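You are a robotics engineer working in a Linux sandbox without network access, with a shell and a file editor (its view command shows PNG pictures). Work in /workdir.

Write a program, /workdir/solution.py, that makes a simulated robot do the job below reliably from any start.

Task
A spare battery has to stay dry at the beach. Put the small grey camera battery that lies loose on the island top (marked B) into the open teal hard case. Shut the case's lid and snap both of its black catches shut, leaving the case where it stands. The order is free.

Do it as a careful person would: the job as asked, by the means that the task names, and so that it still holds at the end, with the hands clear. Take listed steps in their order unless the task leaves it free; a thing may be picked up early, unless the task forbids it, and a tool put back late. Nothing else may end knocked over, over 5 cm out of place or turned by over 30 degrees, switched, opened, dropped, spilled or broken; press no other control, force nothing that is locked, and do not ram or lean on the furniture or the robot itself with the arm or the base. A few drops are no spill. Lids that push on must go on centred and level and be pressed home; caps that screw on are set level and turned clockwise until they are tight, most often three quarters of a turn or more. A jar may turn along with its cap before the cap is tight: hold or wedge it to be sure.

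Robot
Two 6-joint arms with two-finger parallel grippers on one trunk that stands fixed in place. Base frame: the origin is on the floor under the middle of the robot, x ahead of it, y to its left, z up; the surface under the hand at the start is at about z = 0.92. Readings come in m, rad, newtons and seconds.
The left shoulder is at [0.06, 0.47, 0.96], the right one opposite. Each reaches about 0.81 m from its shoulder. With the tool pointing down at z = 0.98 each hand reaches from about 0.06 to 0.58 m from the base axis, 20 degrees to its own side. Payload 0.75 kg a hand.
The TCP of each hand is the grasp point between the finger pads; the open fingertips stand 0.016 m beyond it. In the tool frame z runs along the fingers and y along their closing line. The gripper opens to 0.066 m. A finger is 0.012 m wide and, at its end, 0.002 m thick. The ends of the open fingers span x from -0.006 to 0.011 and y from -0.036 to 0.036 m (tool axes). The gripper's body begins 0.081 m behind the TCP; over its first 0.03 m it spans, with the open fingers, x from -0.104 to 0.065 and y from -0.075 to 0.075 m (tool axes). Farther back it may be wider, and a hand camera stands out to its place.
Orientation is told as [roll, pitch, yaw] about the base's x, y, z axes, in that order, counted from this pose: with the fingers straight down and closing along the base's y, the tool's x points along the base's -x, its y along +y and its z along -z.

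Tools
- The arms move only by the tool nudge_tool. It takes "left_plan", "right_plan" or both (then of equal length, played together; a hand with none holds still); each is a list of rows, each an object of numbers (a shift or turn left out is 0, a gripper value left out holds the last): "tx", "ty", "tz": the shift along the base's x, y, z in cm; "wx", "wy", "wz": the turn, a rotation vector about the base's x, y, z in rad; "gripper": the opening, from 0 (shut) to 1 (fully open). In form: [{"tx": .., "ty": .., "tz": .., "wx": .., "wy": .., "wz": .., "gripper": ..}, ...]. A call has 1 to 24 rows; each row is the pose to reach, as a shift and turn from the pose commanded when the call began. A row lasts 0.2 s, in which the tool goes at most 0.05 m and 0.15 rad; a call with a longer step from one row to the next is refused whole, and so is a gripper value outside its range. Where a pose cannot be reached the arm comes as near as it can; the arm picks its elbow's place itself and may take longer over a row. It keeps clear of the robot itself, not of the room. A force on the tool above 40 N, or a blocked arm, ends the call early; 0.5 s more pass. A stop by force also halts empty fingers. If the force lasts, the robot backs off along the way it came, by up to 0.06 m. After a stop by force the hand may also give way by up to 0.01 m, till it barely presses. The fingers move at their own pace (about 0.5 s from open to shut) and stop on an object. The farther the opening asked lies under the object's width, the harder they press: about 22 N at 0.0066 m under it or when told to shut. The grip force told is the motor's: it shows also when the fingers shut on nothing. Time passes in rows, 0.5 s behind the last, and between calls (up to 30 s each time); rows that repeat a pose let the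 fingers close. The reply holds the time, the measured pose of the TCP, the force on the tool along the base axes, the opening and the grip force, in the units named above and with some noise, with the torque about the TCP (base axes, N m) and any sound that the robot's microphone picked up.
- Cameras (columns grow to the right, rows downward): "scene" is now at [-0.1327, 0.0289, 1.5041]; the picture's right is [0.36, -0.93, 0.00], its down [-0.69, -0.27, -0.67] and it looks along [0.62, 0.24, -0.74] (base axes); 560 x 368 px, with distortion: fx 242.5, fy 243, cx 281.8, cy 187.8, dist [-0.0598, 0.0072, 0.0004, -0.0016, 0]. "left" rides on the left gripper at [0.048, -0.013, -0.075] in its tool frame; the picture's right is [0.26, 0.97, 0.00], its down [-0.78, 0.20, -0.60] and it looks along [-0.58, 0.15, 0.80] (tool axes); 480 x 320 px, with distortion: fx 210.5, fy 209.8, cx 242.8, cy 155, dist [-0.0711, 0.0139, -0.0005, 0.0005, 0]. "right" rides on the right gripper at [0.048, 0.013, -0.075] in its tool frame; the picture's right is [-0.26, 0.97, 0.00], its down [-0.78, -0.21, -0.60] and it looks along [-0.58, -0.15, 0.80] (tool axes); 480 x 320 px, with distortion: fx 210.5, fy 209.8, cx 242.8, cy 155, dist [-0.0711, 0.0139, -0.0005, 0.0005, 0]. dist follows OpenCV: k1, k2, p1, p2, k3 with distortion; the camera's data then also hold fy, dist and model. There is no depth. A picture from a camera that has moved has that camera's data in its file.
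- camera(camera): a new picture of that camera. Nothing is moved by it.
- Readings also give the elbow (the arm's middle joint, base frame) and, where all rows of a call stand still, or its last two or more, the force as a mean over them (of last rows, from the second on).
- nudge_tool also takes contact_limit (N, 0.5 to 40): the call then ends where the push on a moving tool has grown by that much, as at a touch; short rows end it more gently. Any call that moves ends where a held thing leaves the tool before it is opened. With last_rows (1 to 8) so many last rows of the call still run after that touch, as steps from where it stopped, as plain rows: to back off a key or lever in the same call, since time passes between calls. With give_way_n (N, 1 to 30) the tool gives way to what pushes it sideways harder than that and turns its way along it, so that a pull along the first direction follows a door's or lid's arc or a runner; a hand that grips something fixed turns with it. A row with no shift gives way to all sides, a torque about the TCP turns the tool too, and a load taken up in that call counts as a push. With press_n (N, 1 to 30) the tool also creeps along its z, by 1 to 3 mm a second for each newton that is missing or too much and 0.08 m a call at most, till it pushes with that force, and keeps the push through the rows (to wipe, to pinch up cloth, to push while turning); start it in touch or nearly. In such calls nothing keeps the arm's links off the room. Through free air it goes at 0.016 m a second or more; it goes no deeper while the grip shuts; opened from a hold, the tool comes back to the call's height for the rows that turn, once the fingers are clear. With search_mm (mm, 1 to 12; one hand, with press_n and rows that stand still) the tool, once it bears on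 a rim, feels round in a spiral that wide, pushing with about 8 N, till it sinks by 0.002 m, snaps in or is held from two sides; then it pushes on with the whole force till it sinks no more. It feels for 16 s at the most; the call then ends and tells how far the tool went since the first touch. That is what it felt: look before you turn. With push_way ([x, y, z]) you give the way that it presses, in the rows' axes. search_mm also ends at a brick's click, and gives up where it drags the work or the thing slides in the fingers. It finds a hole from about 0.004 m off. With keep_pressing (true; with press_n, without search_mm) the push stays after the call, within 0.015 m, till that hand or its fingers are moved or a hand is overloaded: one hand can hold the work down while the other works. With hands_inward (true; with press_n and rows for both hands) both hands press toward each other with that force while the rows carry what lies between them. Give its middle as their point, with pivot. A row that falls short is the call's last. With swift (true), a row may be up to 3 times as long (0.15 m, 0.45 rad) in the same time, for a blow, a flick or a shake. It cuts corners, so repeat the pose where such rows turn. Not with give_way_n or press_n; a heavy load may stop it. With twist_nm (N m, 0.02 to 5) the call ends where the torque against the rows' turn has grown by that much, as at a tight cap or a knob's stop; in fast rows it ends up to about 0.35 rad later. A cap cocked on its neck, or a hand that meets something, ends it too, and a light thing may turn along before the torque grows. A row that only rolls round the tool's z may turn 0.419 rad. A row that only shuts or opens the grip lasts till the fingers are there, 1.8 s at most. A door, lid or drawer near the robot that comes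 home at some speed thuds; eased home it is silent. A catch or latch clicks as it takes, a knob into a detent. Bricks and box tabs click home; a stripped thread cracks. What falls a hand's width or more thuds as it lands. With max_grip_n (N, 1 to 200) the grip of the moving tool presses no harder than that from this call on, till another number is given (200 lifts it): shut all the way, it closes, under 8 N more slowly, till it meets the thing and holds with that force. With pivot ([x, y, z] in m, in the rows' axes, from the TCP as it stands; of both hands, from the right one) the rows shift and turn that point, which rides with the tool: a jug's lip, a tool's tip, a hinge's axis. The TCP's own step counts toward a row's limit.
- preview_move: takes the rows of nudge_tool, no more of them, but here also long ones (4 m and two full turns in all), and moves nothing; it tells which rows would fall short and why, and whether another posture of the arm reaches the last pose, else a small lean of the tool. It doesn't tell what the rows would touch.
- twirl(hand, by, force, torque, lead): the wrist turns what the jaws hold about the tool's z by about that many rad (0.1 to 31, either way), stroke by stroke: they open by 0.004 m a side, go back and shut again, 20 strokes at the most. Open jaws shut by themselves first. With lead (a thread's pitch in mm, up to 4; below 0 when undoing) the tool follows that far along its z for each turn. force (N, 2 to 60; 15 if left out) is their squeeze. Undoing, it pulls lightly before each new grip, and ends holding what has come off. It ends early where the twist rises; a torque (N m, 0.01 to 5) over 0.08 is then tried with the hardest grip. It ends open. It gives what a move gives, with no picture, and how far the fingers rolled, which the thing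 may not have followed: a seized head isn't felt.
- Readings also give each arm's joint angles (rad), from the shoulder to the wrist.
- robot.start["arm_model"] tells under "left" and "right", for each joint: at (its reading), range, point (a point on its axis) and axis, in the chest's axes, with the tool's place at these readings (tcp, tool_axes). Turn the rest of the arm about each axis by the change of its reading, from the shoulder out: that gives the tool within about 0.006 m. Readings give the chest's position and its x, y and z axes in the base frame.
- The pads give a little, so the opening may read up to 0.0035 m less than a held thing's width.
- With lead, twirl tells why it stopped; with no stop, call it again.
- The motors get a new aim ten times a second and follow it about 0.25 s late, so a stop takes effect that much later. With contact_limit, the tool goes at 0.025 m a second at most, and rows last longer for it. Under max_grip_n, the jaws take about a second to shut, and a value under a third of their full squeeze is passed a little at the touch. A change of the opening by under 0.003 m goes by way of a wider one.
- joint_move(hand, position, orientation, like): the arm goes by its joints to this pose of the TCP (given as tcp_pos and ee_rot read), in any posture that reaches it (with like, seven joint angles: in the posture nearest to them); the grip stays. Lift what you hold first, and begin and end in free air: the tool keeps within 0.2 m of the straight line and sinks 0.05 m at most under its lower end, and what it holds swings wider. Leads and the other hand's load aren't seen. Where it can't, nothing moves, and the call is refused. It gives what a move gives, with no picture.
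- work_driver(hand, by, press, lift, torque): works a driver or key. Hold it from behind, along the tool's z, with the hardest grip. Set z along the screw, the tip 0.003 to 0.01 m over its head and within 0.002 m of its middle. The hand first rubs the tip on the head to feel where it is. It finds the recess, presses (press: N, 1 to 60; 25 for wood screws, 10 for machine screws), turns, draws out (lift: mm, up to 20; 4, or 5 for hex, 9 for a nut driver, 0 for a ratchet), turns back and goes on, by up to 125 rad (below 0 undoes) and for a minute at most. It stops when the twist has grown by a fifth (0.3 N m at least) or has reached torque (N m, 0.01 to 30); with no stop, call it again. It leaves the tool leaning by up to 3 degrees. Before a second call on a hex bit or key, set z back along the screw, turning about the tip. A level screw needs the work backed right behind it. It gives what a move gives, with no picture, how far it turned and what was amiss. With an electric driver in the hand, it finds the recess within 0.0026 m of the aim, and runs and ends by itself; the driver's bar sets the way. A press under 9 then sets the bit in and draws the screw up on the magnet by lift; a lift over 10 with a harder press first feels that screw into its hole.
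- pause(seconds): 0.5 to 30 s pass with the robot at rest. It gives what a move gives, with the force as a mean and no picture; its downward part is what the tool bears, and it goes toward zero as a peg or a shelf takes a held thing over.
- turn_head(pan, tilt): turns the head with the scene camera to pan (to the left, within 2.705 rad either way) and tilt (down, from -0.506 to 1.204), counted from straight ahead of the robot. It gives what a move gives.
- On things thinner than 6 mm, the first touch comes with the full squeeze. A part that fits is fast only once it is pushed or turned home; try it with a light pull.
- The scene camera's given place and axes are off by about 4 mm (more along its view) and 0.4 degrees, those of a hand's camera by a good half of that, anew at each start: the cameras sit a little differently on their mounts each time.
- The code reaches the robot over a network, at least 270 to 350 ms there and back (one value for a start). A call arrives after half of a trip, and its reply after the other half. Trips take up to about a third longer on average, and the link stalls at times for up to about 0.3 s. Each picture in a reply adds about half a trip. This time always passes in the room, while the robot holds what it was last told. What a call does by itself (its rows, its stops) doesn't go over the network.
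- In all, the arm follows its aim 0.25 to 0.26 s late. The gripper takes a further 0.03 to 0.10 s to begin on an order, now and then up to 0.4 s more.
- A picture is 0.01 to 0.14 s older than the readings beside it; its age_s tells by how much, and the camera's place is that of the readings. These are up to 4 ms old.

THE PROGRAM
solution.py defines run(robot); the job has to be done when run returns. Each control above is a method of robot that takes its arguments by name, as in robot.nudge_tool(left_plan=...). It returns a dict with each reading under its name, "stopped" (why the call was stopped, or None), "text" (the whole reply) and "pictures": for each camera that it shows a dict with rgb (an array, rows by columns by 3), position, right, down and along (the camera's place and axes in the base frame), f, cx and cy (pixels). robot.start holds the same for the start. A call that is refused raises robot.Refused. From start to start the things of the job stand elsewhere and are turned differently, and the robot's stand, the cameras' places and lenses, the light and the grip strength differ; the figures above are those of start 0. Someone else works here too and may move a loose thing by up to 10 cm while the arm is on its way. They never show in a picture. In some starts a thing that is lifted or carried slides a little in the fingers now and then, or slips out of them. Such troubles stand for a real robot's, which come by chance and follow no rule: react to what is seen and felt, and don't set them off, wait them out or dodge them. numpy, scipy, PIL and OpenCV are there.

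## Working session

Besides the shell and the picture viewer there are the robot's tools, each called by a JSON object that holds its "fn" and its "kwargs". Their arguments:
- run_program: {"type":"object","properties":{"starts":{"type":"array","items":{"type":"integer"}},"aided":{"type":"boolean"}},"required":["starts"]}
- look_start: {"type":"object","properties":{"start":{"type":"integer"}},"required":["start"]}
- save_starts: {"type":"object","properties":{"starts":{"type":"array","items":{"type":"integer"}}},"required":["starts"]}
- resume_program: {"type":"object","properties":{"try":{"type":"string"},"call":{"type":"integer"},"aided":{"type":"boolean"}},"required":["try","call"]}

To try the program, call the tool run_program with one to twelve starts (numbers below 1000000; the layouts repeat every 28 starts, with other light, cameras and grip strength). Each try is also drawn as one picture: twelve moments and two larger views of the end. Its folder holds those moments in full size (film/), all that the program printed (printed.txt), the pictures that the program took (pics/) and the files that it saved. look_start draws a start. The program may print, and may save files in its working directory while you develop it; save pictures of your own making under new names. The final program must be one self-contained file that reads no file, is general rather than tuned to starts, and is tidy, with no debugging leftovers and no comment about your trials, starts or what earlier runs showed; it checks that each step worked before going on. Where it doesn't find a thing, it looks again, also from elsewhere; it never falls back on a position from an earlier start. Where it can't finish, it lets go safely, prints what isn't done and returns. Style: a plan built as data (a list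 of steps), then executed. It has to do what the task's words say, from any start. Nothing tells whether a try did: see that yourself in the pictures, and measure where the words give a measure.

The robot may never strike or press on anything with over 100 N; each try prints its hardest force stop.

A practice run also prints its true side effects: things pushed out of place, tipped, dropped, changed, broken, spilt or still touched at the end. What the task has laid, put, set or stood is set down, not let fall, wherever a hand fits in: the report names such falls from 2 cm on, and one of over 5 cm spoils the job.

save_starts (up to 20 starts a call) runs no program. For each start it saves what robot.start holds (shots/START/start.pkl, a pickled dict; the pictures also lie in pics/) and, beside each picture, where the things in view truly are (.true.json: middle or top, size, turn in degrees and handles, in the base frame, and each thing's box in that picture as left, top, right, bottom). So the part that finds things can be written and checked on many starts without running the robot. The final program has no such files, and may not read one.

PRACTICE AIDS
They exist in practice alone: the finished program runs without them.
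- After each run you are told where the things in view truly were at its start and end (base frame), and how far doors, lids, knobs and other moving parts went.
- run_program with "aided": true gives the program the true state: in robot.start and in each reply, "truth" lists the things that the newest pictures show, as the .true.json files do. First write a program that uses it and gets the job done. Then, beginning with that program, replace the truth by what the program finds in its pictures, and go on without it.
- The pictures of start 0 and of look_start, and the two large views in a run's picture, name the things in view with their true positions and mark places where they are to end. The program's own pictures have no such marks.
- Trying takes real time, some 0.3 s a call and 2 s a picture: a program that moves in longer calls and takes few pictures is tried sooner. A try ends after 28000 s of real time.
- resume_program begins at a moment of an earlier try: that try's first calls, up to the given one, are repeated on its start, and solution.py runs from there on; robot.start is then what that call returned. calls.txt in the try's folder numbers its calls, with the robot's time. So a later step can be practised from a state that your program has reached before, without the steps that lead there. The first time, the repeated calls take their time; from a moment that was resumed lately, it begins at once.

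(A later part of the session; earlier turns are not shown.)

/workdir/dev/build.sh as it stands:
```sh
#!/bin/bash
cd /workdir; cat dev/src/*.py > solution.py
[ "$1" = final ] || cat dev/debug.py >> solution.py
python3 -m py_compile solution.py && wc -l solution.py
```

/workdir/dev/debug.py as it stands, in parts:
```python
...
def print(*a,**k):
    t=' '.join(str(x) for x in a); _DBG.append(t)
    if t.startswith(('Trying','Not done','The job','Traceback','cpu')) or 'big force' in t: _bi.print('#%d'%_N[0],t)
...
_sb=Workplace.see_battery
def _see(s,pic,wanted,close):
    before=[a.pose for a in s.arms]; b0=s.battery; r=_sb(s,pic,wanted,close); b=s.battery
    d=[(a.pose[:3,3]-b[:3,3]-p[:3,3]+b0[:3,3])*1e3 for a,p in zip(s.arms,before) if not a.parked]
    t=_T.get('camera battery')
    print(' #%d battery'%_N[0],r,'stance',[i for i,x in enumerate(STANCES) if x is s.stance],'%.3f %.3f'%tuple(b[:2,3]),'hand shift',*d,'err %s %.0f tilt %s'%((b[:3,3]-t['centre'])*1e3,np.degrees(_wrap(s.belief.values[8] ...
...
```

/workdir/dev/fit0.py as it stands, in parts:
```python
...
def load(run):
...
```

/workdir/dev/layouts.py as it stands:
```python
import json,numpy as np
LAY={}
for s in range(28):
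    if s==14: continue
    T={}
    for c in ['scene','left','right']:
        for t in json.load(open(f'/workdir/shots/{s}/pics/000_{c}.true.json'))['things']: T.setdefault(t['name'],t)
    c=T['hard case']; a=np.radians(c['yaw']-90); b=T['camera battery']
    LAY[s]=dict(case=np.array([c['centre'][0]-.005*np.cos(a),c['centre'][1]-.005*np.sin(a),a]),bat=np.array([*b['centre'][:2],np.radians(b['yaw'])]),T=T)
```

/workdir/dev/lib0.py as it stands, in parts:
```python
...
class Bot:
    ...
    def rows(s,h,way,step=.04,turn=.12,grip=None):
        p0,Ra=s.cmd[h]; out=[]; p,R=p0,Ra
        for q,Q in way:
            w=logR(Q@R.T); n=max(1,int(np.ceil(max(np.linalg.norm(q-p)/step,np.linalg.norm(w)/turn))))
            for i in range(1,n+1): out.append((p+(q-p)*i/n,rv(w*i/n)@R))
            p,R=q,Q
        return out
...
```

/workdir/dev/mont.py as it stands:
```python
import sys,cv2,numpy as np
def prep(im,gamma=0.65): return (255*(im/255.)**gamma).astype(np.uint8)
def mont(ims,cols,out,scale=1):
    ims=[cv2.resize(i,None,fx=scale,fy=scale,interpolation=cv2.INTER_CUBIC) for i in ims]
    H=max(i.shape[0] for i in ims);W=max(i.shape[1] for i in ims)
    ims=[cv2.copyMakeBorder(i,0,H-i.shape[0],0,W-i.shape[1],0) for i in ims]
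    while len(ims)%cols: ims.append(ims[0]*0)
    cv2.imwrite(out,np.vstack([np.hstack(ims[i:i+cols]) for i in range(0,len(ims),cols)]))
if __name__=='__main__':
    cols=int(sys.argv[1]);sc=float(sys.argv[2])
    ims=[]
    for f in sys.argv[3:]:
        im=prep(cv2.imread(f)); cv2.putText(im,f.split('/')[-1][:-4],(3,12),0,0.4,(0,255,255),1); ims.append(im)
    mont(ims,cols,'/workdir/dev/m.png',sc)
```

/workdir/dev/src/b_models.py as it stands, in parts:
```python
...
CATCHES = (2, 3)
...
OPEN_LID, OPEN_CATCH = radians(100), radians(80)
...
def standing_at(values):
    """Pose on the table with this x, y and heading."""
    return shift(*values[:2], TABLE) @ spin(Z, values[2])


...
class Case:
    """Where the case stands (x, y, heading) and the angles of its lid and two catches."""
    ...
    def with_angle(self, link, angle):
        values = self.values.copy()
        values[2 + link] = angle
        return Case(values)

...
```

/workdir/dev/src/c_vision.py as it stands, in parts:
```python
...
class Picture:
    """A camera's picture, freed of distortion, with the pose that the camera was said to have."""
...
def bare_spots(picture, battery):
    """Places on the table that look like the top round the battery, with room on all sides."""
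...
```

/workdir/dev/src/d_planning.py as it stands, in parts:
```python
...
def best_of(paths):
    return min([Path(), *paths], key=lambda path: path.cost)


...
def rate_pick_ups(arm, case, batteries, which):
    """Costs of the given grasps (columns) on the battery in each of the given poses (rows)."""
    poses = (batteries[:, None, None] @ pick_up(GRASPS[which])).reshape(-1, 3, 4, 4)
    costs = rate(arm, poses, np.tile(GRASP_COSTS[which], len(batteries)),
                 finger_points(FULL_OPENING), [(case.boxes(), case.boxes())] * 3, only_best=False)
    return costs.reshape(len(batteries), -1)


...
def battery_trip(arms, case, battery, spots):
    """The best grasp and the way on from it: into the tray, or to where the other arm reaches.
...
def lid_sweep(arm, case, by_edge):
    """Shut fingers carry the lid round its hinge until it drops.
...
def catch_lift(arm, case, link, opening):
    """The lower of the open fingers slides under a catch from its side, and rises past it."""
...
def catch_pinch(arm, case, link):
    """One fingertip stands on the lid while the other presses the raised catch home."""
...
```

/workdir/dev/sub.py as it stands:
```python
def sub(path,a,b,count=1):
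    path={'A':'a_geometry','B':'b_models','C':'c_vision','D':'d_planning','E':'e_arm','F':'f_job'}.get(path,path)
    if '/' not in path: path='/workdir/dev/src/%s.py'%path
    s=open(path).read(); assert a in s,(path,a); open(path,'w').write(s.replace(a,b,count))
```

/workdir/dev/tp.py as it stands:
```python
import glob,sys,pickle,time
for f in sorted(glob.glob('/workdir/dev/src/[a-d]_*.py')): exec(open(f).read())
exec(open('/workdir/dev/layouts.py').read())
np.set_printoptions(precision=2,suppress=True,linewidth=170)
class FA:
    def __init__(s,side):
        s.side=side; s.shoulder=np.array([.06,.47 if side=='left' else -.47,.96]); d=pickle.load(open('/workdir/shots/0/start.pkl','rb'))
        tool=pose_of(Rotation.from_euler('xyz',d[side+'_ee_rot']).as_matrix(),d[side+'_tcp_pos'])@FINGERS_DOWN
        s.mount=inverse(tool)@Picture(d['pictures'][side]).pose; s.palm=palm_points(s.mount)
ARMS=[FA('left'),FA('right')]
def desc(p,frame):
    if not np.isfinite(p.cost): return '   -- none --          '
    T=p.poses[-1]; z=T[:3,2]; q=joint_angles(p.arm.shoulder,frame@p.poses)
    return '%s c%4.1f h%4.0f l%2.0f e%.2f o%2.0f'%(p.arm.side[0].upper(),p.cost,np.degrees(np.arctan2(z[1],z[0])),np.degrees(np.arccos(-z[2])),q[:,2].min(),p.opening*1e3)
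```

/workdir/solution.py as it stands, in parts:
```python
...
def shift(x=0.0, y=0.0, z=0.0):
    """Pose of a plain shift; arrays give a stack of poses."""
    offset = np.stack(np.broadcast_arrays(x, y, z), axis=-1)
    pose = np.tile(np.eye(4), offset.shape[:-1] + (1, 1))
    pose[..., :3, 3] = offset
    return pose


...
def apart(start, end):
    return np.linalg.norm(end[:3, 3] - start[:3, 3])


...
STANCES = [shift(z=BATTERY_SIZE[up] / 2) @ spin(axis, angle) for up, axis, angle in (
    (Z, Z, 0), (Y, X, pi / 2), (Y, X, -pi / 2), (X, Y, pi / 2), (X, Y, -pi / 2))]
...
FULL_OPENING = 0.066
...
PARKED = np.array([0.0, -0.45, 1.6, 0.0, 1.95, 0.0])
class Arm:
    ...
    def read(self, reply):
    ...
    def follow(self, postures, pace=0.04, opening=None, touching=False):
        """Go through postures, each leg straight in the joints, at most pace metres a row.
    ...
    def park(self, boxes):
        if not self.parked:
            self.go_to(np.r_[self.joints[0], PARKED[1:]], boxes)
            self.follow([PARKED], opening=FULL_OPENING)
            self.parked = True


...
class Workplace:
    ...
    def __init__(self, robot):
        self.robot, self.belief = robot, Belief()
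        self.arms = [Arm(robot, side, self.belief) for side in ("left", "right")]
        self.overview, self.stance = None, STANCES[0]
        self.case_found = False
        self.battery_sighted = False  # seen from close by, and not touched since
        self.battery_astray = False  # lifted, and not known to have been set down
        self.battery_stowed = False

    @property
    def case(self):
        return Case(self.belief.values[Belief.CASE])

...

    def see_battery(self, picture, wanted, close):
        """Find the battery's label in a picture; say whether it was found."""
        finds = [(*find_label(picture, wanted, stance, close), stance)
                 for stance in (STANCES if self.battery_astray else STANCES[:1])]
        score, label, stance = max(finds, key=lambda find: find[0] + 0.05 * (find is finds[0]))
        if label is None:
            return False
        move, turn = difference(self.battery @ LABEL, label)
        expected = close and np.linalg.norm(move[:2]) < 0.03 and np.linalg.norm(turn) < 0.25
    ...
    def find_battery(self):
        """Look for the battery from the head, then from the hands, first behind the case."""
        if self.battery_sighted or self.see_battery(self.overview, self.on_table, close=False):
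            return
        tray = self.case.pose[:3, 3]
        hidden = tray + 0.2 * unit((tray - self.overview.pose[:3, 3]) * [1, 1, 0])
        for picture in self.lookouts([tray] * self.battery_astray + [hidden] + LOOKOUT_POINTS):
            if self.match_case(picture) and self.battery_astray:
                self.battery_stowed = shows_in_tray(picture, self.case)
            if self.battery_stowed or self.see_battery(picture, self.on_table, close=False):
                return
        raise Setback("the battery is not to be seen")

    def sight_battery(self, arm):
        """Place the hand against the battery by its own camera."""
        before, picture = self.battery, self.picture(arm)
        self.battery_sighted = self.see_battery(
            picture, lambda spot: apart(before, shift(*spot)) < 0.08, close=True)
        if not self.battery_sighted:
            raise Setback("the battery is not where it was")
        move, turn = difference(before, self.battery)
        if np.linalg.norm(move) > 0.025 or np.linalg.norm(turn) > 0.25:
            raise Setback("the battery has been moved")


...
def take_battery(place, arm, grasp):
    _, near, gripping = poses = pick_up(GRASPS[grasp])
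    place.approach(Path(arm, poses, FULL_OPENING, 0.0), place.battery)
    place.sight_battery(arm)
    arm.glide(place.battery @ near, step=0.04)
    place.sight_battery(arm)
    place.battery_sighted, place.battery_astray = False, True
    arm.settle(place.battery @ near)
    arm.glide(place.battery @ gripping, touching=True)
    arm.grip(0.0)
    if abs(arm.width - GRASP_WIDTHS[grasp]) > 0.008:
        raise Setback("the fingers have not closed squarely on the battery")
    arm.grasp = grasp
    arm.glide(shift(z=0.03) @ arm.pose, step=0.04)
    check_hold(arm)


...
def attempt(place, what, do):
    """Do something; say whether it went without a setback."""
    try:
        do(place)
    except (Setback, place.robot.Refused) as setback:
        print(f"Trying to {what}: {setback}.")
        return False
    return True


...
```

```bash
cd /workdir && dev/build.sh final; P=$(ls runs/022_start10/pics/*right.png | tail -n +5 | head -3); python3 dev/mont.py 3 1.1 $P; grep -A1 -B0 "label" runs/022_start10/dbg.txt | tr '\n' ' ' | cut -c1-900
```

```text
1484 solution.py
   label 0.82  #8 battery True stance [0] 0.521 -0.312 hand shift err [2.8 6.3 0. ] -1 tilt 0 --    label 0.92  #11 battery True stance [0] 0.521 -0.314 hand shift [ 0.2  5.4 -1.4] err [2.9 4.  0. ] 1 tilt 0 --    label 0.91  #14 battery True stance [0] 0.519 -0.314 hand shift [1.5 0.  0.7] err [1.4 4.2 0. ] 1 tilt 0 --    label 0.84    label 0.61    label 0.50    label 0.61    label 0.57  #28 battery True stance [0] 0.417 -0.197 hand shift err [  6.3   4.6 -22. ] -44 tilt 90 --    label 0.51    label 0.47    label 0.36    label 0.42    label 0.43  #31 battery False stance [0] 0.417 -0.197 hand shift [0. 0. 0.] err [  6.3   4.6 -22. ] -44 tilt 90 --    label 0.84    label 0.61    label 0.51    label 0.61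    label 0.58  #36 battery True stance [0] 0.418 -0.197 hand shift err [  6.8   5.3 -22. ] -44 tilt 90 --    label 0.55    label 0.41    label 0.50    label 0.41    label 0.33  #39 batte
```

View /workdir/dev/m.png

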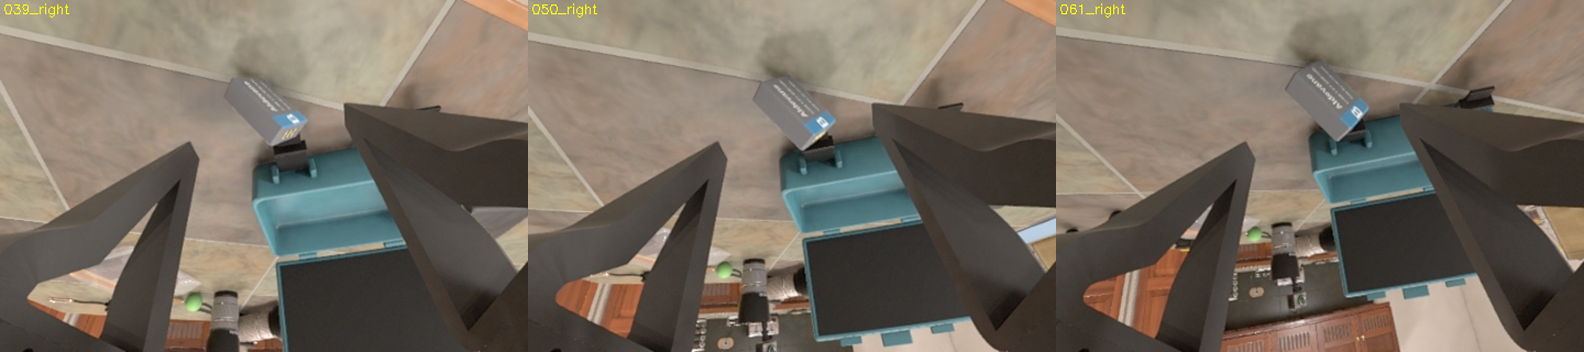

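```bash
cd /workdir
cat > /tmp/ed.py <<'E'
import sys; sys.path.insert(0,'/workdir/dev')
from sub import sub
sub('F','''        self.battery_sighted = False  # seen from close by, and not touched since
        self.battery_astray = False  # lifted, and not known to have been set down
        self.battery_stowed = False
''','''        self.close_looks = []  # whether each close look since the last grip showed the battery
        self.battery_astray = False  # gripped, and not known to have been set down
        self.battery_stowed = False
''')
sub('F','''        """Look for the battery from the head, then from the hands, first behind the case."""
        if self.battery_sighted or self.see_battery(self.overview, self.on_table, close=False):
            return
''','''        """Look for the battery from the head, unless that has misled twice, then from the hands."""
        if self.close_looks and self.close_looks[-1]:
            return
        if self.close_looks.count(False) < 2 and self.see_battery(self.overview, self.on_table):
            return
''')
sub('F','def see_battery(self, picture, wanted, close):','def see_battery(self, picture, wanted, close=False):')
sub('F','self.see_battery(picture, self.on_table, close=False)','self.see_battery(picture, self.on_table)')
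sub('F','''        self.battery_sighted = self.see_battery(
            picture, lambda spot: apart(before, shift(*spot)) < 0.08, close=True)
        if not self.battery_sighted:
''','''        self.close_looks.append(self.see_battery(
            picture, lambda spot: apart(before, shift(*spot)) < 0.08, close=True))
        if not self.close_looks[-1]:
''')
sub('F','place.battery_sighted, place.battery_astray = False, True','place.close_looks, place.battery_astray = [], True')
sub('E','''            self.follow([PARKED], opening=FULL_OPENING)''','''            self.follow([PARKED], opening=FULL_OPENING if self.grasp is None else None)''')
sub('F','except (Setback, place.robot.Refused) as setback:','except (Setback, place.robot.Refused, ValueError) as setback:')
sub('/workdir/dev/debug.py','def _see(s,pic,wanted,close):','def _see(s,pic,wanted,close=False):')
E
python3 /tmp/ed.py; dev/build.sh final; awk 'length>100 {print FILENAME": "FNR": "length}' dev/src/*.py; python3 -m pyflakes solution.py 2>&1 | head; python3 - <<'E'
import re,ast
s=open('/workdir/solution.py').read(); t=ast.parse(s)
names=set()
for n in ast.walk(t):
    if isinstance(n,(ast.FunctionDef,ast.ClassDef)): names.add(n.name)
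    if isinstance(n,ast.Name) and isinstance(n.ctx,ast.Store): names.add(n.id)
    if isinstance(n,ast.Attribute) and isinstance(n.ctx,ast.Store): names.add(n.attr)
    if isinstance(n,ast.alias): names.add((n.asname or n.name))
print([n for n in names if len(re.findall(r'\b%s\b'%re.escape(n),s))<2])
E
sed -n '/^# -* the steps/,$p' solution.py | head -75
```

```text
1486 solution.py
python3.13: No module named pyflakes
['run']
# ---------------------------------------------------------------------------- the steps

def get_ready(place):
    """Park the arms, learn where the hands' cameras sit, and find the case."""
    place.park()
    for arm in place.arms:
        pictures = [Picture(place.robot.start["pictures"][arm.side]), place.picture(arm)]
        arm.mount = camera_on_hand(pictures, arm.nominal_mount)
    place.robot.turn_head(pan=0.0, tilt=0.75)
    place.survey()


def check_hold(arm):
    if arm.grasp is None:
        raise Setback("the battery is not between the fingers")


def take_battery(place, arm, grasp):
    _, near, gripping = poses = pick_up(GRASPS[grasp])
    place.approach(Path(arm, poses, FULL_OPENING, 0.0), place.battery)
    place.sight_battery(arm)
    arm.glide(place.battery @ near, step=0.04)
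    place.sight_battery(arm)
    place.close_looks, place.battery_astray = [], True
    arm.settle(place.battery @ near)
    arm.glide(place.battery @ gripping, touching=True)
    arm.grip(0.0)
    if abs(arm.width - GRASP_WIDTHS[grasp]) > 0.008:
        raise Setback("the fingers have not closed squarely on the battery")
    arm.grasp = grasp
    arm.glide(shift(z=0.03) @ arm.pose, step=0.04)
    check_hold(arm)


def set_battery_down(place, path, to_tray):
    arm = place.approach(path, place.case.pose if to_tray else np.eye(4))
    check_hold(arm)
    if to_tray:
        place.sight_case(arm, needed=False)
    above, _, down = (place.case.pose if to_tray else np.eye(4)) @ path.poses
    arm.settle(above)
    arm.glide(shift(z=0.012) @ down, step=0.02)
    check_hold(arm)
    arm.glide(shift(z=-0.003) @ down, step=0.02, touching=True)
    arm.grasp, place.battery_astray = None, to_tray
    arm.grip(path.opening)
    arm.glide(above, step=0.025)
    arm.grip(FULL_OPENING)
    if to_tray:
        place.battery_stowed = shows_in_tray(place.sight_case(arm), place.case)


def move_battery(place):
    """Carry the battery into the tray or, first, to where the other arm can take it on."""
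    place.find_battery()
    if place.battery_stowed:
        return
    spots = bare_spots(place.overview, place.battery[:3, 3])
    farther = np.max([np.linalg.norm(spots - arm.shoulder, axis=1) for arm in place.arms], axis=0)
    grasp, path, to_tray = battery_trip(place.arms, place.case, place.battery,
                                        spots[np.argsort(farther)[:40]])
    if grasp is None:
        raise Setback("neither arm can get at the battery")
    take_battery(place, path.arm, grasp)
    set_battery_down(place, path, to_tray)
    place.survey()


def shut_lid(place):
    path = best_of(lid_sweep(arm, place.case, by_edge)
                   for arm in place.arms for by_edge in (False, True))
    arm = place.approach(path, place.case.pose)
    place.sight_case(arm, needed=False)
    _, ready, *sweep = place.case.pose @ path.poses
    arm.glide(ready, step=0.03)
```

```bash
cd /workdir && cp solution.py dev/final_023.py; grep -c "dev only" solution.py
```

```text
0
```

{"fn": "run_program", "kwargs": {"starts": [2803,2805,2807,2812,2817,2819,2800,2826,2824]}}

```text
start 2803: the program ran to its end; ended at 256 s after 148 calls; force stops 0; side effects: none; picture: runs/023_start2803/film.png
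truly, at the start (base frame, m): camera battery middle [0.433, -0.231, 0.929], turned -12.0 degrees; hard case middle [0.398, -0.041, 0.945], turned 106.0 degrees; hard case lid middle [0.309, -0.066, 1.037], turned to 100.4 degrees (shut 0.0, open 120.0); left case catch middle [0.497, -0.069, 0.948], turned to 80.0 degrees (shut 0.0, open 80.0); right case catch middle [0.467, 0.036, 0.948], turned to 80.0 degrees (shut 0.0, open 80.0); wallet middle [0.554, 0.19, 0.929], turned -76.0 degrees
truly, at the end (base frame, m): hard case middle [0.401, -0.041, 0.945], turned 106.0 degrees; hard case lid middle [0.397, -0.042, 0.977], turned to -0.0 degrees (shut 0.0, open 120.0); left case catch middle [0.483, -0.074, 0.969], turned to 0.1 degrees (shut 0.0, open 80.0); right case catch middle [0.453, 0.031, 0.969], turned to 0.0 degrees (shut 0.0, open 80.0)
truly, parts that move: hard case lid turns from 0 (shut) to 120 (open) degrees: 100.4 at the start, -0 to 100.4 on the way, -0 at the end; left case catch turns from 0 (shut) to 80 (open) degrees: 80 at the start, 0.1 to 80 on the way, 0.1 at the end; right case catch turns from 0 (shut) to 80 (open) degrees: 80 at the start, 0 to 80 on the way, 0 at the end; island top drawer slides from 0 (shut) to 380 (open) mm: 0 at the start, 0 to 0 on the way, 0 at the end; tripod leg turns from -60 (shut) to 60 (open) degrees: 0 at the start, 0 to 0 on the way, 0 at the end; tripod leg turns from -60 (shut) to 60 (open) degrees: -0 at the start, -0 to -0 on the way, -0 at the end; short lens zoom ring turns from 0 (shut) to 80 (open) degrees: 0 at the start, 0 to 0 on the way, 0 at the end
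The job is done.

start 2805: the program ran to its end; ended at 324 s after 169 calls; force stops 0; side effects: none; picture: runs/023_start2805/film.png
truly, at the start (base frame, m): camera battery middle [0.603, -0.029, 0.929], turned 82.0 degrees; hard case middle [0.383, 0.118, 0.945], turned -125.0 degrees; hard case lid middle [0.459, 0.065, 1.037], turned to 100.4 degrees (shut 0.0, open 120.0); left case catch middle [0.342, 0.213, 0.948], turned to 80.0 degrees (shut 0.0, open 80.0); right case catch middle [0.279, 0.123, 0.948], turned to 80.0 degrees (shut 0.0, open 80.0); tripod leg middle [0.64, -0.457, 0.95], turned to -0.0 degrees (shut -60.0, open 60.0); tripod leg middle [0.672, -0.442, 0.996], turned to -0.0 degrees (shut -60.0, open 60.0); tripod leg middle [0.705, -0.426, 1.042], turned to -0.0 degrees (shut -60.0, open 60.0); tripod head middle [0.722, -0.434, 1.132], turned to 12.0 degrees (shut -45.0, open 45.0); flexible tripod middle [0.73, -0.422, 1.096], turned -90.0 degrees
truly, at the end (base frame, m): hard case middle [0.385, 0.112, 0.945], turned -124.0 degrees; hard case lid middle [0.388, 0.11, 0.977], turned to -0.0 degrees (shut 0.0, open 120.0); left case catch middle [0.358, 0.197, 0.969], turned to 0.0 degrees (shut 0.0, open 80.0); right case catch middle [0.296, 0.107, 0.969], turned to 0.0 degrees (shut 0.0, open 80.0); wallet middle [0.6, 0.456, 0.929], turned -76.0 degrees; tripod leg middle [0.64, -0.457, 0.95], turned to -0.0 degrees (shut -60.0, open 60.0); tripod leg middle [0.672, -0.442, 0.996], turned to -0.0 degrees (shut -60.0, open 60.0)
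truly, parts that move: hard case lid turns from 0 (shut) to 120 (open) degrees: 100.4 at the start, -0 to 100.6 on the way, -0 at the end; left case catch turns from 0 (shut) to 80 (open) degrees: 80 at the start, 0 to 80 on the way, 0 at the end; right case catch turns from 0 (shut) to 80 (open) degrees: 80 at the start, 0 to 80 on the way, 0 at the end; tripod leg turns from -60 (shut) to 60 (open) degrees: -0 at the start, -0 to -0 on the way, -0 at the end; tripod leg turns from -60 (shut) to 60 (open) degrees: -0 at the start, -0 to -0 on the way, -0 at the end; tripod leg turns from -60 (shut) to 60 (open) degrees: -0 at the start, -0 to -0 on the way, -0 at the end; tripod head turns from -45 (shut) to 45 (open) degrees: 12 at the start, 12 to 12 on the way, 12 at the end; tripod leg turns from -60 (shut) to 60 (open) degrees: 0 at the start, 0 to 0 on the way, 0 at the end
Trying to put the battery into the case: neither arm can get at the battery.
The job is done.

start 2807: the program ran to its end; ended at 286 s after 153 calls; force stops 0; side effects: none; picture: runs/023_start2807/film.png
truly, at the start (base frame, m): camera battery middle [0.57, 0.033, 0.929], turned -34.0 degrees; hard case middle [0.502, 0.197, 0.945], turned -155.0 degrees; hard case lid middle [0.542, 0.113, 1.037], turned to 100.4 degrees (shut 0.0, open 120.0); left case catch middle [0.514, 0.299, 0.948], turned to 80.0 degrees (shut 0.0, open 80.0); right case catch middle [0.415, 0.252, 0.948], turned to 80.0 degrees (shut 0.0, open 80.0)
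truly, at the end (base frame, m): hard case middle [0.502, 0.197, 0.945], turned -155.0 degrees; hard case lid middle [0.504, 0.193, 0.977], turned to -0.0 degrees (shut 0.0, open 120.0); left case catch middle [0.522, 0.284, 0.969], turned to 0.0 degrees (shut 0.0, open 80.0); right case catch middle [0.423, 0.237, 0.969], turned to 0.0 degrees (shut 0.0, open 80.0)
truly, parts that move: hard case lid turns from 0 (shut) to 120 (open) degrees: 100.4 at the start, -0 to 100.4 on the way, -0 at the end; left case catch turns from 0 (shut) to 80 (open) degrees: 80 at the start, 0 to 80 on the way, 0 at the end; right case catch turns from 0 (shut) to 80 (open) degrees: 80 at the start, 0 to 80 on the way, 0 at the end; island top drawer slides from 0 (shut) to 380 (open) mm: 0 at the start, 0 to 0 on the way, 0 at the end; tripod leg turns from -60 (shut) to 60 (open) degrees: 0 at the start, 0 to 0 on the way, 0 at the end; tripod leg turns from -60 (shut) to 60 (open) degrees: -0 at the start, -0 to -0 on the way, -0 at the end; tripod leg turns from -60 (shut) to 60 (open) degrees: 0 at the start, 0 to 0 on the way, 0 at the end
The job is done.

start 2812: the program ran to its end; ended at 266 s after 150 calls; force stops 0; side effects: none; picture: runs/023_start2812/film.png
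truly, at the start (base frame, m): camera battery middle [0.565, -0.343, 0.929], turned 72.0 degrees; hard case middle [0.42, -0.053, 0.945], turned 114.0 degrees; hard case lid middle [0.335, -0.09, 1.037], turned to 100.4 degrees (shut 0.0, open 120.0); left case catch middle [0.522, -0.068, 0.948], turned to 80.0 degrees (shut 0.0, open 80.0); right case catch middle [0.478, 0.033, 0.948], turned to 80.0 degrees (shut 0.0, open 80.0); tripod leg middle [0.69, -0.407, 0.95], turned to -0.0 degrees (shut -60.0, open 60.0)
truly, at the end (base frame, m): hard case middle [0.422, -0.053, 0.945], turned 113.0 degrees; hard case lid middle [0.418, -0.054, 0.977], turned to -0.0 degrees (shut 0.0, open 120.0); left case catch middle [0.508, -0.075, 0.969], turned to 0.1 degrees (shut 0.0, open 80.0); right case catch middle [0.465, 0.026, 0.969], turned to 0.0 degrees (shut 0.0, open 80.0)
truly, parts that move: hard case lid turns from 0 (shut) to 120 (open) degrees: 100.4 at the start, -0 to 100.4 on the way, -0 at the end; left case catch turns from 0 (shut) to 80 (open) degrees: 80 at the start, 0.1 to 80 on the way, 0.1 at the end; right case catch turns from 0 (shut) to 80 (open) degrees: 80 at the start, 0 to 80 on the way, 0 at the end; tripod leg turns from -60 (shut) to 60 (open) degrees: -0 at the start, -0 to -0 on the way, 0 at the end; tripod leg turns from -60 (shut) to 60 (open) degrees: -0 at the start, -0 to -0 on the way, -0 at the end; tripod leg turns from -60 (shut) to 60 (open) degrees: -0 at the start, -0 to -0 on the way, -0 at the end; tripod leg turns from -60 (shut) to 60 (open) degrees: -0 at the start, -0 to -0 on the way, -0 at the end; tripod leg turns from -60 (shut) to 60 (open) degrees: -0 at the start, -0 to -0 on the way, -0 at the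 end
The job is done.

start 2817: the program ran to its end; ended at 310 s after 177 calls; force stops 0; side effects: none; picture: runs/023_start2817/film.png
truly, at the start (base frame, m): camera battery middle [0.495, -0.086, 0.929], turned -44.0 degrees; hard case middle [0.533, 0.221, 0.945], turned -1.0 degrees; hard case lid middle [0.534, 0.314, 1.037], turned to 100.4 degrees (shut 0.0, open 120.0); left case catch middle [0.477, 0.134, 0.948], turned to 80.0 degrees (shut 0.0, open 80.0); right case catch middle [0.587, 0.133, 0.948], turned to 80.0 degrees (shut 0.0, open 80.0)
truly, at the end (base frame, m): hard case middle [0.538, 0.213, 0.945], turned 2.0 degrees; hard case lid middle [0.538, 0.217, 0.977], turned to -0.0 degrees (shut 0.0, open 120.0); left case catch middle [0.485, 0.141, 0.969], turned to 0.0 degrees (shut 0.0, open 80.0); right case catch middle [0.595, 0.145, 0.969], turned to 0.1 degrees (shut 0.0, open 80.0); wallet middle [0.543, 0.49, 0.929], turned -76.0 degrees
truly, parts that move: hard case lid turns from 0 (shut) to 120 (open) degrees: 100.4 at the start, -0 to 100.4 on the way, -0 at the end; left case catch turns from 0 (shut) to 80 (open) degrees: 80 at the start, 0 to 80 on the way, 0 at the end; right case catch turns from 0 (shut) to 80 (open) degrees: 80 at the start, 0.1 to 80 on the way, 0.1 at the end; island top drawer slides from 0 (shut) to 380 (open) mm: 0 at the start, 0 to 0 on the way, 0 at the end; tripod leg turns from -60 (shut) to 60 (open) degrees: 0 at the start, 0 to 0 on the way, 0 at the end; tripod leg turns from -60 (shut) to 60 (open) degrees: 0 at the start, 0 to 0 on the way, 0 at the end; tripod leg turns from -60 (shut) to 60 (open) degrees: -0 at the start, -0 to -0 on the way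, -0 at the end; tripod leg turns from -60 (shut) to 60 (open) degrees: -0 at the start, -0 to -0 on the way, -0 at the end
The job is done.

start 2819: the program ran to its end; ended at 278 s after 155 calls; force stops 0; side effects: none; picture: runs/023_start2819/film.png
truly, at the start (base frame, m): camera battery middle [0.675, -0.279, 0.929], turned 41.0 degrees; hard case middle [0.47, 0.061, 0.945], turned -66.0 degrees; hard case lid middle [0.555, 0.098, 1.037], turned to 100.4 degrees (shut 0.0, open 120.0); left case catch middle [0.368, 0.076, 0.948], turned to 80.0 degrees (shut 0.0, open 80.0); right case catch middle [0.412, -0.025, 0.948], turned to 80.0 degrees (shut 0.0, open 80.0)
truly, at the end (base frame, m): hard case middle [0.47, 0.06, 0.945], turned -67.0 degrees; hard case lid middle [0.474, 0.061, 0.977], turned to -0.0 degrees (shut 0.0, open 120.0); left case catch middle [0.384, 0.083, 0.969], turned to 0.0 degrees (shut 0.0, open 80.0); right case catch middle [0.427, -0.018, 0.969], turned to 0.0 degrees (shut 0.0, open 80.0)
truly, parts that move: hard case lid turns from 0 (shut) to 120 (open) degrees: 100.4 at the start, -0 to 100.4 on the way, -0 at the end; left case catch turns from 0 (shut) to 80 (open) degrees: 80 at the start, 0 to 80 on the way, 0 at the end; right case catch turns from 0 (shut) to 80 (open) degrees: 80 at the start, 0 to 80 on the way, 0 at the end; tripod leg turns from -60 (shut) to 60 (open) degrees: -0 at the start, -0 to -0 on the way, -0 at the end; tripod leg turns from -60 (shut) to 60 (open) degrees: -0 at the start, -0 to -0 on the way, -0 at the end; tripod leg turns from -60 (shut) to 60 (open) degrees: -0 at the start, -0 to -0 on the way, -0 at the end; tripod leg turns from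 -60 (shut) to 60 (open) degrees: -0 at the start, -0 to -0 on the way, -0 at the end; tripod leg turns from -60 (shut) to 60 (open) degrees: 0 at the start, 0 to 0 on the way, 0 at the end
The job is done.

start 2800: the program ran to its end; ended at 187 s after 97 calls; force stops 0; side effects: none; picture: runs/023_start2800/film.png
truly, at the start (base frame, m): camera battery middle [0.345, -0.074, 0.929], turned 77.0 degrees; hard case middle [0.549, 0.234, 0.945], turned 114.0 degrees; hard case lid middle [0.464, 0.197, 1.037], turned to 100.4 degrees (shut 0.0, open 120.0); left case catch middle [0.651, 0.219, 0.948], turned to 80.0 degrees (shut 0.0, open 80.0); right case catch middle [0.607, 0.32, 0.948], turned to 80.0 degrees (shut 0.0, open 80.0); tripod leg middle [0.64, -0.457, 0.95], turned to -0.0 degrees (shut -60.0, open 60.0); tripod leg middle [0.672, -0.442, 0.996], turned to -0.0 degrees (shut -60.0, open 60.0); tripod leg middle [0.705, -0.426, 1.042], turned to -0.0 degrees (shut -60.0, open 60.0); tripod head middle [0.722, -0.434, 1.132], turned to 12.0 degrees (shut -45.0, open 45.0); flexible tripod middle [0.73, -0.422, 1.096], turned -90.0 degrees
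truly, at the end (base frame, m): hard case middle [0.551, 0.234, 0.945], turned 113.0 degrees; hard case lid middle [0.547, 0.233, 0.977], turned to -0.0 degrees (shut 0.0, open 120.0); left case catch middle [0.653, 0.218, 0.948], turned to 80.0 degrees (shut 0.0, open 80.0); right case catch middle [0.594, 0.312, 0.969], turned to 0.1 degrees (shut 0.0, open 80.0); wallet middle [0.6, 0.481, 0.929], turned -76.0 degrees; tripod leg middle [0.64, -0.457, 0.95], turned to -0.0 degrees (shut -60.0, open 60.0)
truly, parts that move: hard case lid turns from 0 (shut) to 120 (open) degrees: 100.4 at the start, -0 to 100.4 on the way, -0 at the end; left case catch turns from 0 (shut) to 80 (open) degrees: 80 at the start, 80 to 80 on the way, 80 at the end; right case catch turns from 0 (shut) to 80 (open) degrees: 80 at the start, 0.1 to 80 on the way, 0.1 at the end; tripod leg turns from -60 (shut) to 60 (open) degrees: -0 at the start, -0 to -0 on the way, -0 at the end; tripod leg turns from -60 (shut) to 60 (open) degrees: -0 at the start, -0 to -0 on the way, -0 at the end; tripod leg turns from -60 (shut) to 60 (open) degrees: -0 at the start, -0 to -0 on the way, -0 at the end; tripod head turns from -45 (shut) to 45 (open) degrees: 12 at the start, 12 to 12 on the way, 12 at the end; island top drawer slides from 0 (shut) to 380 (open) mm: 0 at the start, 0 to 0 on the way, 0 at the end
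Trying to raise the other catch: neither arm can get at it.
Trying to raise the other catch: neither arm can get at it.
Trying to raise the other catch: neither arm can get at it.
Trying to raise the other catch: neither arm can get at it.
Trying to raise the other catch: neither arm can get at it.
Not done: raise the other catch; snap the other catch shut

start 2826: the program ran to its end; ended at 271 s after 145 calls; force stops 0; side effects: none; picture: runs/023_start2826/film.png
truly, at the start (base frame, m): camera battery middle [0.504, -0.092, 0.929], turned -77.0 degrees; hard case middle [0.406, 0.101, 0.945], turned 101.0 degrees; hard case lid middle [0.315, 0.084, 1.037], turned to 100.4 degrees (shut 0.0, open 120.0); left case catch middle [0.502, 0.063, 0.948], turned to 80.0 degrees (shut 0.0, open 80.0); right case catch middle [0.482, 0.171, 0.948], turned to 80.0 degrees (shut 0.0, open 80.0); tripod leg middle [0.64, -0.457, 0.95], turned to -0.0 degrees (shut -60.0, open 60.0); tripod leg middle [0.672, -0.442, 0.996], turned to -0.0 degrees (shut -60.0, open 60.0); tripod leg middle [0.705, -0.426, 1.042], turned to -0.0 degrees (shut -60.0, open 60.0); tripod head middle [0.722, -0.434, 1.132], turned to 12.0 degrees (shut -45.0, open 45.0); wallet middle [0.6, 0.269, 0.929], turned -76.0 degrees; flexible tripod middle [0.73, -0.422, 1.096], turned -90.0 degrees
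truly, at the end (base frame, m): hard case middle [0.409, 0.1, 0.945], turned 100.0 degrees; hard case lid middle [0.405, 0.1, 0.977], turned to -0.0 degrees (shut 0.0, open 120.0); left case catch middle [0.488, 0.059, 0.969], turned to 0.1 degrees (shut 0.0, open 80.0); right case catch middle [0.468, 0.167, 0.969], turned to 0.0 degrees (shut 0.0, open 80.0); tripod leg middle [0.64, -0.457, 0.95], turned to -0.0 degrees (shut -60.0, open 60.0); tripod leg middle [0.672, -0.442, 0.996], turned to -0.0 degrees (shut -60.0, open 60.0)
truly, parts that move: hard case lid turns from 0 (shut) to 120 (open) degrees: 100.4 at the start, -0 to 100.4 on the way, -0 at the end; left case catch turns from 0 (shut) to 80 (open) degrees: 80 at the start, 0.1 to 80 on the way, 0.1 at the end; right case catch turns from 0 (shut) to 80 (open) degrees: 80 at the start, 0 to 80 on the way, 0 at the end; tripod leg turns from -60 (shut) to 60 (open) degrees: -0 at the start, -0 to -0 on the way, -0 at the end; tripod leg turns from -60 (shut) to 60 (open) degrees: -0 at the start, -0 to -0 on the way, -0 at the end; tripod leg turns from -60 (shut) to 60 (open) degrees: -0 at the start, -0 to -0 on the way, -0 at the end; tripod head turns from -45 (shut) to 45 (open) degrees: 12 at the start, 12 to 12 on the way, 12 at the end; tripod leg turns from -60 (shut) to 60 (open) degrees: 0 at the start, 0 to 0 on the way, 0 at the end
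The job is done.

start 2824: the program ran to its end; ended at 260 s after 146 calls; force stops 0; side effects: none; picture: runs/023_start2824/film.png
truly, at the start (base frame, m): camera battery middle [0.473, -0.216, 0.929], turned 114.0 degrees; hard case middle [0.417, 0.108, 0.945], turned 17.0 degrees; hard case lid middle [0.39, 0.197, 1.037], turned to 100.4 degrees (shut 0.0, open 120.0); left case catch middle [0.391, 0.008, 0.948], turned to 80.0 degrees (shut 0.0, open 80.0); right case catch middle [0.496, 0.04, 0.948], turned to 80.0 degrees (shut 0.0, open 80.0); wallet middle [0.608, 0.29, 0.929], turned -76.0 degrees; tripod leg middle [0.69, -0.507, 0.95], turned to -0.0 degrees (shut -60.0, open 60.0)
truly, at the end (base frame, m): hard case middle [0.419, 0.108, 0.945], turned 18.0 degrees; hard case lid middle [0.418, 0.112, 0.977], turned to -0.0 degrees (shut 0.0, open 120.0); left case catch middle [0.388, 0.025, 0.969], turned to 0.0 degrees (shut 0.0, open 80.0); right case catch middle [0.493, 0.058, 0.969], turned to 0.1 degrees (shut 0.0, open 80.0)
truly, parts that move: hard case lid turns from 0 (shut) to 120 (open) degrees: 100.4 at the start, -0 to 100.4 on the way, -0 at the end; left case catch turns from 0 (shut) to 80 (open) degrees: 80 at the start, 0 to 80 on the way, 0 at the end; right case catch turns from 0 (shut) to 80 (open) degrees: 80 at the start, 0.1 to 80 on the way, 0.1 at the end; tripod leg turns from -60 (shut) to 60 (open) degrees: -0 at the start, -0 to -0 on the way, -0 at the end; tripod leg turns from -60 (shut) to 60 (open) degrees: 0 at the start, 0 to 0 on the way, 0 at the end; tripod leg turns from -60 (shut) to 60 (open) degrees: -0 at the start, -0 to -0 on the way, -0 at the end; tripod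 leg turns from -60 (shut) to 60 (open) degrees: -0 at the start, -0 to -0 on the way, -0 at the end; tripod leg turns from -60 (shut) to 60 (open) degrees: -0 at the start, -0 to -0 on the way, -0 at the end
The job is done.
```

```bash
cd /workdir
cat > dev/mg.py <<'E'
exec(open('/workdir/dev/tp.py').read())
for a in ARMS: a.tried=[]
what=sys.argv[1]; N=int(sys.argv[2]); only=[int(x) for x in sys.argv[3:]]
def f(c): return '%4.1f'%c if np.isfinite(c) else '  --'
for s,L in LAY.items():
    if only and s not in only: continue
    rng=np.random.default_rng(s); rows={}
    if what=='bat':
        pic=Picture(pickle.load(open(f'/workdir/shots/{s}/start.pkl','rb'))['pictures']['scene'])
    for k in range(N):
        e=(k>0)*rng.uniform(-1,1,3)*[.015,.015,.07]; v=L['case']+e
        if what=='catch':
            for link in CATCHES:
                c=Case(np.r_[v,0,0,0]).with_angle(link,OPEN_CATCH)
                rows.setdefault('lift%d'%link,[]).append(best_of(catch_lift(a,c,link,o) for a in ARMS for o in (.045,FULL_OPENING)).cost)
                rows.setdefault('pin%d'%link,[]).append(best_of(catch_pinch(a,c.with_angle(link,radians(22)),link) for a in ARMS).cost)
        elif what=='lid':
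            c=Case(np.r_[v,OPEN_LID+(k>0)*rng.uniform(-.05,.05),OPEN_CATCH,OPEN_CATCH])
            rows.setdefault('lid',[]).append(best_of(lid_sweep(a,c,b) for a in ARMS for b in (0,1)).cost)
        else:
            c=Case(np.r_[L['case']+e*[1,1,.4],OPEN_LID,OPEN_CATCH,OPEN_CATCH]); bat=standing_at(L['bat']+e*[1,1,0]+(k>0)*rng.uniform(-1,1,3)*[.004,.004,.12])@STANCES[0]
            spots=bare_spots(pic,bat[:3,3]); farther=np.max([np.linalg.norm(spots-a.shoulder,axis=1) for a in ARMS],axis=0)
            g,p,tt=battery_trip(ARMS,c,bat,spots[np.argsort(farther)[:40]])
            rows.setdefault('pick',[]).append(np.inf if g is None else rate_pick_ups(p.arm,c,bat[None],np.array([g]))[0,0]); rows.setdefault('put',[]).append(p.cost)
    print('%2d'%s,' | '.join('%s %s max %s none %d'%(k,f(v[0]),f(max([x for x in v if np.isfinite(x)],default=np.inf)),sum(~np.isfinite(v))) for k,v in rows.items()),flush=True)
E
export OMP_NUM_THREADS=1 OPENBLAS_NUM_THREADS=1; (timeout 570 python3 dev/mg.py lid 6 > /tmp/o1 2>&1 &); timeout 570 python3 dev/mg.py catch 10 2>&1 | cut -c1-140; cat /tmp/o1 | tr '\n' ';' | cut -c1-1200
```

```text
 0 lift2  5.3 max  5.5 none 4 | pin2  3.8 max  5.3 none 0 | lift3  1.4 max  1.5 none 0 | pin3  1.7 max  2.3 none 0
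 1 lift2  0.6 max  0.9 none 0 | pin2  0.0 max  0.0 none 0 | lift3  0.2 max  0.2 none 0 | pin3  0.1 max  0.1 none 0
 2 lift2  0.2 max  0.2 none 0 | pin2  0.1 max  0.1 none 0 | lift3  0.2 max  0.2 none 0 | pin3  0.1 max  0.1 none 0
 3 lift2  2.0 max  2.6 none 0 | pin2  2.8 max  3.2 none 0 | lift3  0.3 max  0.3 none 0 | pin3  1.3 max  1.8 none 0
 4 lift2  0.2 max  0.2 none 0 | pin2  0.1 max  0.1 none 0 | lift3  1.3 max  1.3 none 0 | pin3  0.5 max  0.5 none 0
 5 lift2  0.2 max  0.2 none 0 | pin2  0.1 max  0.1 none 0 | lift3  0.2 max  0.2 none 0 | pin3  0.1 max  0.1 none 0
 6 lift2  0.8 max  1.1 none 0 | pin2  0.1 max  0.1 none 0 | lift3  0.2 max  0.3 none 0 | pin3  0.1 max  0.1 none 0
 7 lift2  1.3 max  1.3 none 0 | pin2  0.1 max  0.1 none 0 | lift3  0.2 max  0.2 none 0 | pin3  0.1 max  0.1 none 0
 8 lift2  1.3 max  1.3 none 0 | pin2  0.4 max  0.4 none 0 | lift3  0.2 max  0.2 none 0 | pin3  0.1 max  0.1 none 0
 9 lift2  0.2 max  0.2 none 0 | pin2  0.1 max  0.2 none 0 | lift3  1.3 max  1.3 none 0 | pin3  0.6 max  0.9 none 0
10 lift2  0.2 max  0.2 none 0 | pin2  0.1 max  0.1 none 0 | lift3  0.2 max  0.2 none 0 | pin3  0.1 max  0.1 none 0
11 lift2  1.3 max  1.3 none 0 | pin2  0.5 max  0.8 none 0 | lift3  0.9 max  0.9 none 0 | pin3  0.0 max  0.0 none 0
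12 lift2  5.3 max  6.1 none 1 | pin2  4.5 max  8.5 none 0 | lift3  0.2 max  0.2 none 0 | pin3  1.5 max  1.5 none 0
13 lift2  0.2 max  0.2 none 0 | pin2  0.1 max  0.1 none 0 | lift3  0.2 max  0.5 none 0 | pin3  0.4 max  0.6 none 0
15 lift2  1.3 max  1.3 none 0 | pin2  0.1 max  0.2 none 0 | lift3  0.2 max  0.2 none 0 | pin3  0.1 max  0.1 none 0
16 lift2  0.6 max  0.9 none 0 | pin2  0.0 max  0.0 none 0 | lift3  1.3 max  1.3 none 0 | pin3  0.6 max  0.9 none 0
17 lift2  1.0 max  1.0 none 0 | pin2  0.9 max  1.0 none 0 | lift3  2.7 max  3.3 none 0 | pin3  3.5 max  3.6 none 0
18 lift2  0.3 max  0.4 none 0 | pin2  0.0 max  0.1 none 0 | lift3  0.2 max  0.2 none 0 | pin3  0.1 max  0.2 none 0
19 lift2  0.2 max  0.4 none 0 | pin2  0.2 max  0.2 none 0 | lift3  0.2 max  0.2 none 0 | pin3  0.2 max  0.4 none 0
20 lift2  1.3 max  1.4 none 0 | pin2  1.2 max  2.0 none 0 | lift3  0.3 max  0.4 none 0 | pin3  0.4 max  0.4 none 0
21 lift2  0.2 max  0.2 none 0 | pin2  0.1 max  0.1 none 0 | lift3  0.2 max  0.2 none 0 | pin3  0.1 max  0.1 none 0
22 lift2  0.4 max  0.7 none 0 | pin2  0.1 max  0.1 none 0 | lift3  0.2 max  0.2 none 0 | pin3  0.1 max  0.1 none 0
23 lift2  0.2 max  0.2 none 0 | pin2  0.1 max  0.1 none 0 | lift3  0.2 max  0.3 none 0 | pin3  0.1 max  0.1 none 0
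24 lift2  0.2 max  0.2 none 0 | pin2  0.3 max  0.5 none 0 | lift3  1.6 max  1.8 none 0 | pin3  1.7 max  2.2 none 0
25 lift2  0.2 max  0.2 none 0 | pin2  0.1 max  0.1 none 0 | lift3  1.3 max  1.3 none 0 | pin3  0.1 max  0.1 none 0
26 lift2  1.6 max  2.4 none 0 | pin2  2.1 max  3.0 none 0 | lift3  1.4 max  1.4 none 0 | pin3  0.9 max  1.1 none 0
27 lift2  0.2 max  0.2 none 0 | pin2  0.1 max  0.1 none 0 | lift3  1.3 max  1.3 none 0 | pin3  0.2 max  0.3 none 0
 0 lid  0.1 max  0.2 none 0; 1 lid  0.6 max  0.6 none 0; 2 lid  1.0 max  1.1 none 0; 3 lid  0.1 max  0.1 none 0; 4 lid  0.8 max  0.8 none 0; 5 lid  0.7 max  0.7 none 0; 6 lid  0.5 max  0.5 none 0; 7 lid  1.3 max  1.5 none 0; 8 lid  0.4 max  0.4 none 0; 9 lid  0.2 max  0.2 none 0;10 lid  1.3 max  1.3 none 0;11 lid  0.6 max  0.6 none 0;12 lid  0.1 max  0.2 none 0;13 lid  1.3 max  1.4 none 0;15 lid  2.3 max  6.0 none 0;16 lid  0.5 max  0.5 none 0;17 lid  0.2 max  0.2 none 0;18 lid  0.8 max  0.8 none 0;19 lid  0.8 max  0.8 none 0;20 lid  0.4 max  0.4 none 0;21 lid  1.2 max  1.4 none 0;22 lid  0.7 max  0.8 none 0;23 lid  0.8 max  0.8 none 0;24 lid  0.1 max  0.1 none 0;25 lid  7.4 max  8.0 none 0;26 lid  0.1 max  0.1 none 0;27 lid  0.5 max  0.5 none 0;
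```

```bash
cd /workdir && export OMP_NUM_THREADS=1 OPENBLAS_NUM_THREADS=1; (timeout 560 python3 dev/mg.py bat 8 5 19 12 17 13 11 > /tmp/o1 2>&1 &); timeout 560 python3 dev/mg.py bat 8 7 21 25 4 6 16 26 2>&1 | cut -c1-140; sleep 45; cat /tmp/o1
```

```text
 4 pick  1.9 max  1.9 none 0 | put  1.1 max  1.1 none 0
 6 pick  1.5 max  1.6 none 0 | put  2.5 max  2.6 none 0
 7 pick  4.2 max  4.7 none 0 | put  2.5 max  2.8 none 0
16 pick  1.2 max  2.8 none 0 | put  0.9 max  1.5 none 0
21 pick  1.9 max  3.1 none 0 | put  1.4 max  1.7 none 0
25 pick  2.2 max  2.9 none 0 | put  1.5 max  2.0 none 0
26 pick  0.8 max  1.6 none 0 | put  3.1 max  3.6 none 0
 5 pick  3.4 max  4.0 none 0 | put  2.1 max  2.1 none 0
11 pick  1.6 max  1.7 none 0 | put  1.6 max  1.6 none 0
12 pick  0.2 max  0.5 none 0 | put  4.0 max  4.6 none 0
13 pick  0.5 max  0.8 none 0 | put  1.7 max  2.3 none 0
17 pick  3.6 max  3.6 none 0 | put  1.6 max  2.9 none 0
19 pick  1.4 max  1.4 none 0 | put  6.5 max  6.7 none 0
```

```bash
cd /workdir && ls runs/023_start2805/pics/*.png | xargs -n1 basename | tr '\n' ' '; python3 dev/mont.py 3 0.9 $(ls runs/023_start2805/pics/*scene.png | sed -n 2,4p)
```

```text
000_left.png 000_right.png 000_scene.png 006_left.png 007_right.png 010_scene.png 014_left.png 021_right.png 028_scene.png 032_left.png 039_right.png 042_right.png 045_right.png 070_scene.png 075_left.png 078_left.png 087_left.png 100_left.png 105_scene.png 110_right.png 121_scene.png 124_left.png 128_left.png 139_left.png 141_left.png 145_left.png 162_left.png 164_left.png 168_left.png 179_left.png 181_left.png 185_left.png 198_left.png 
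```

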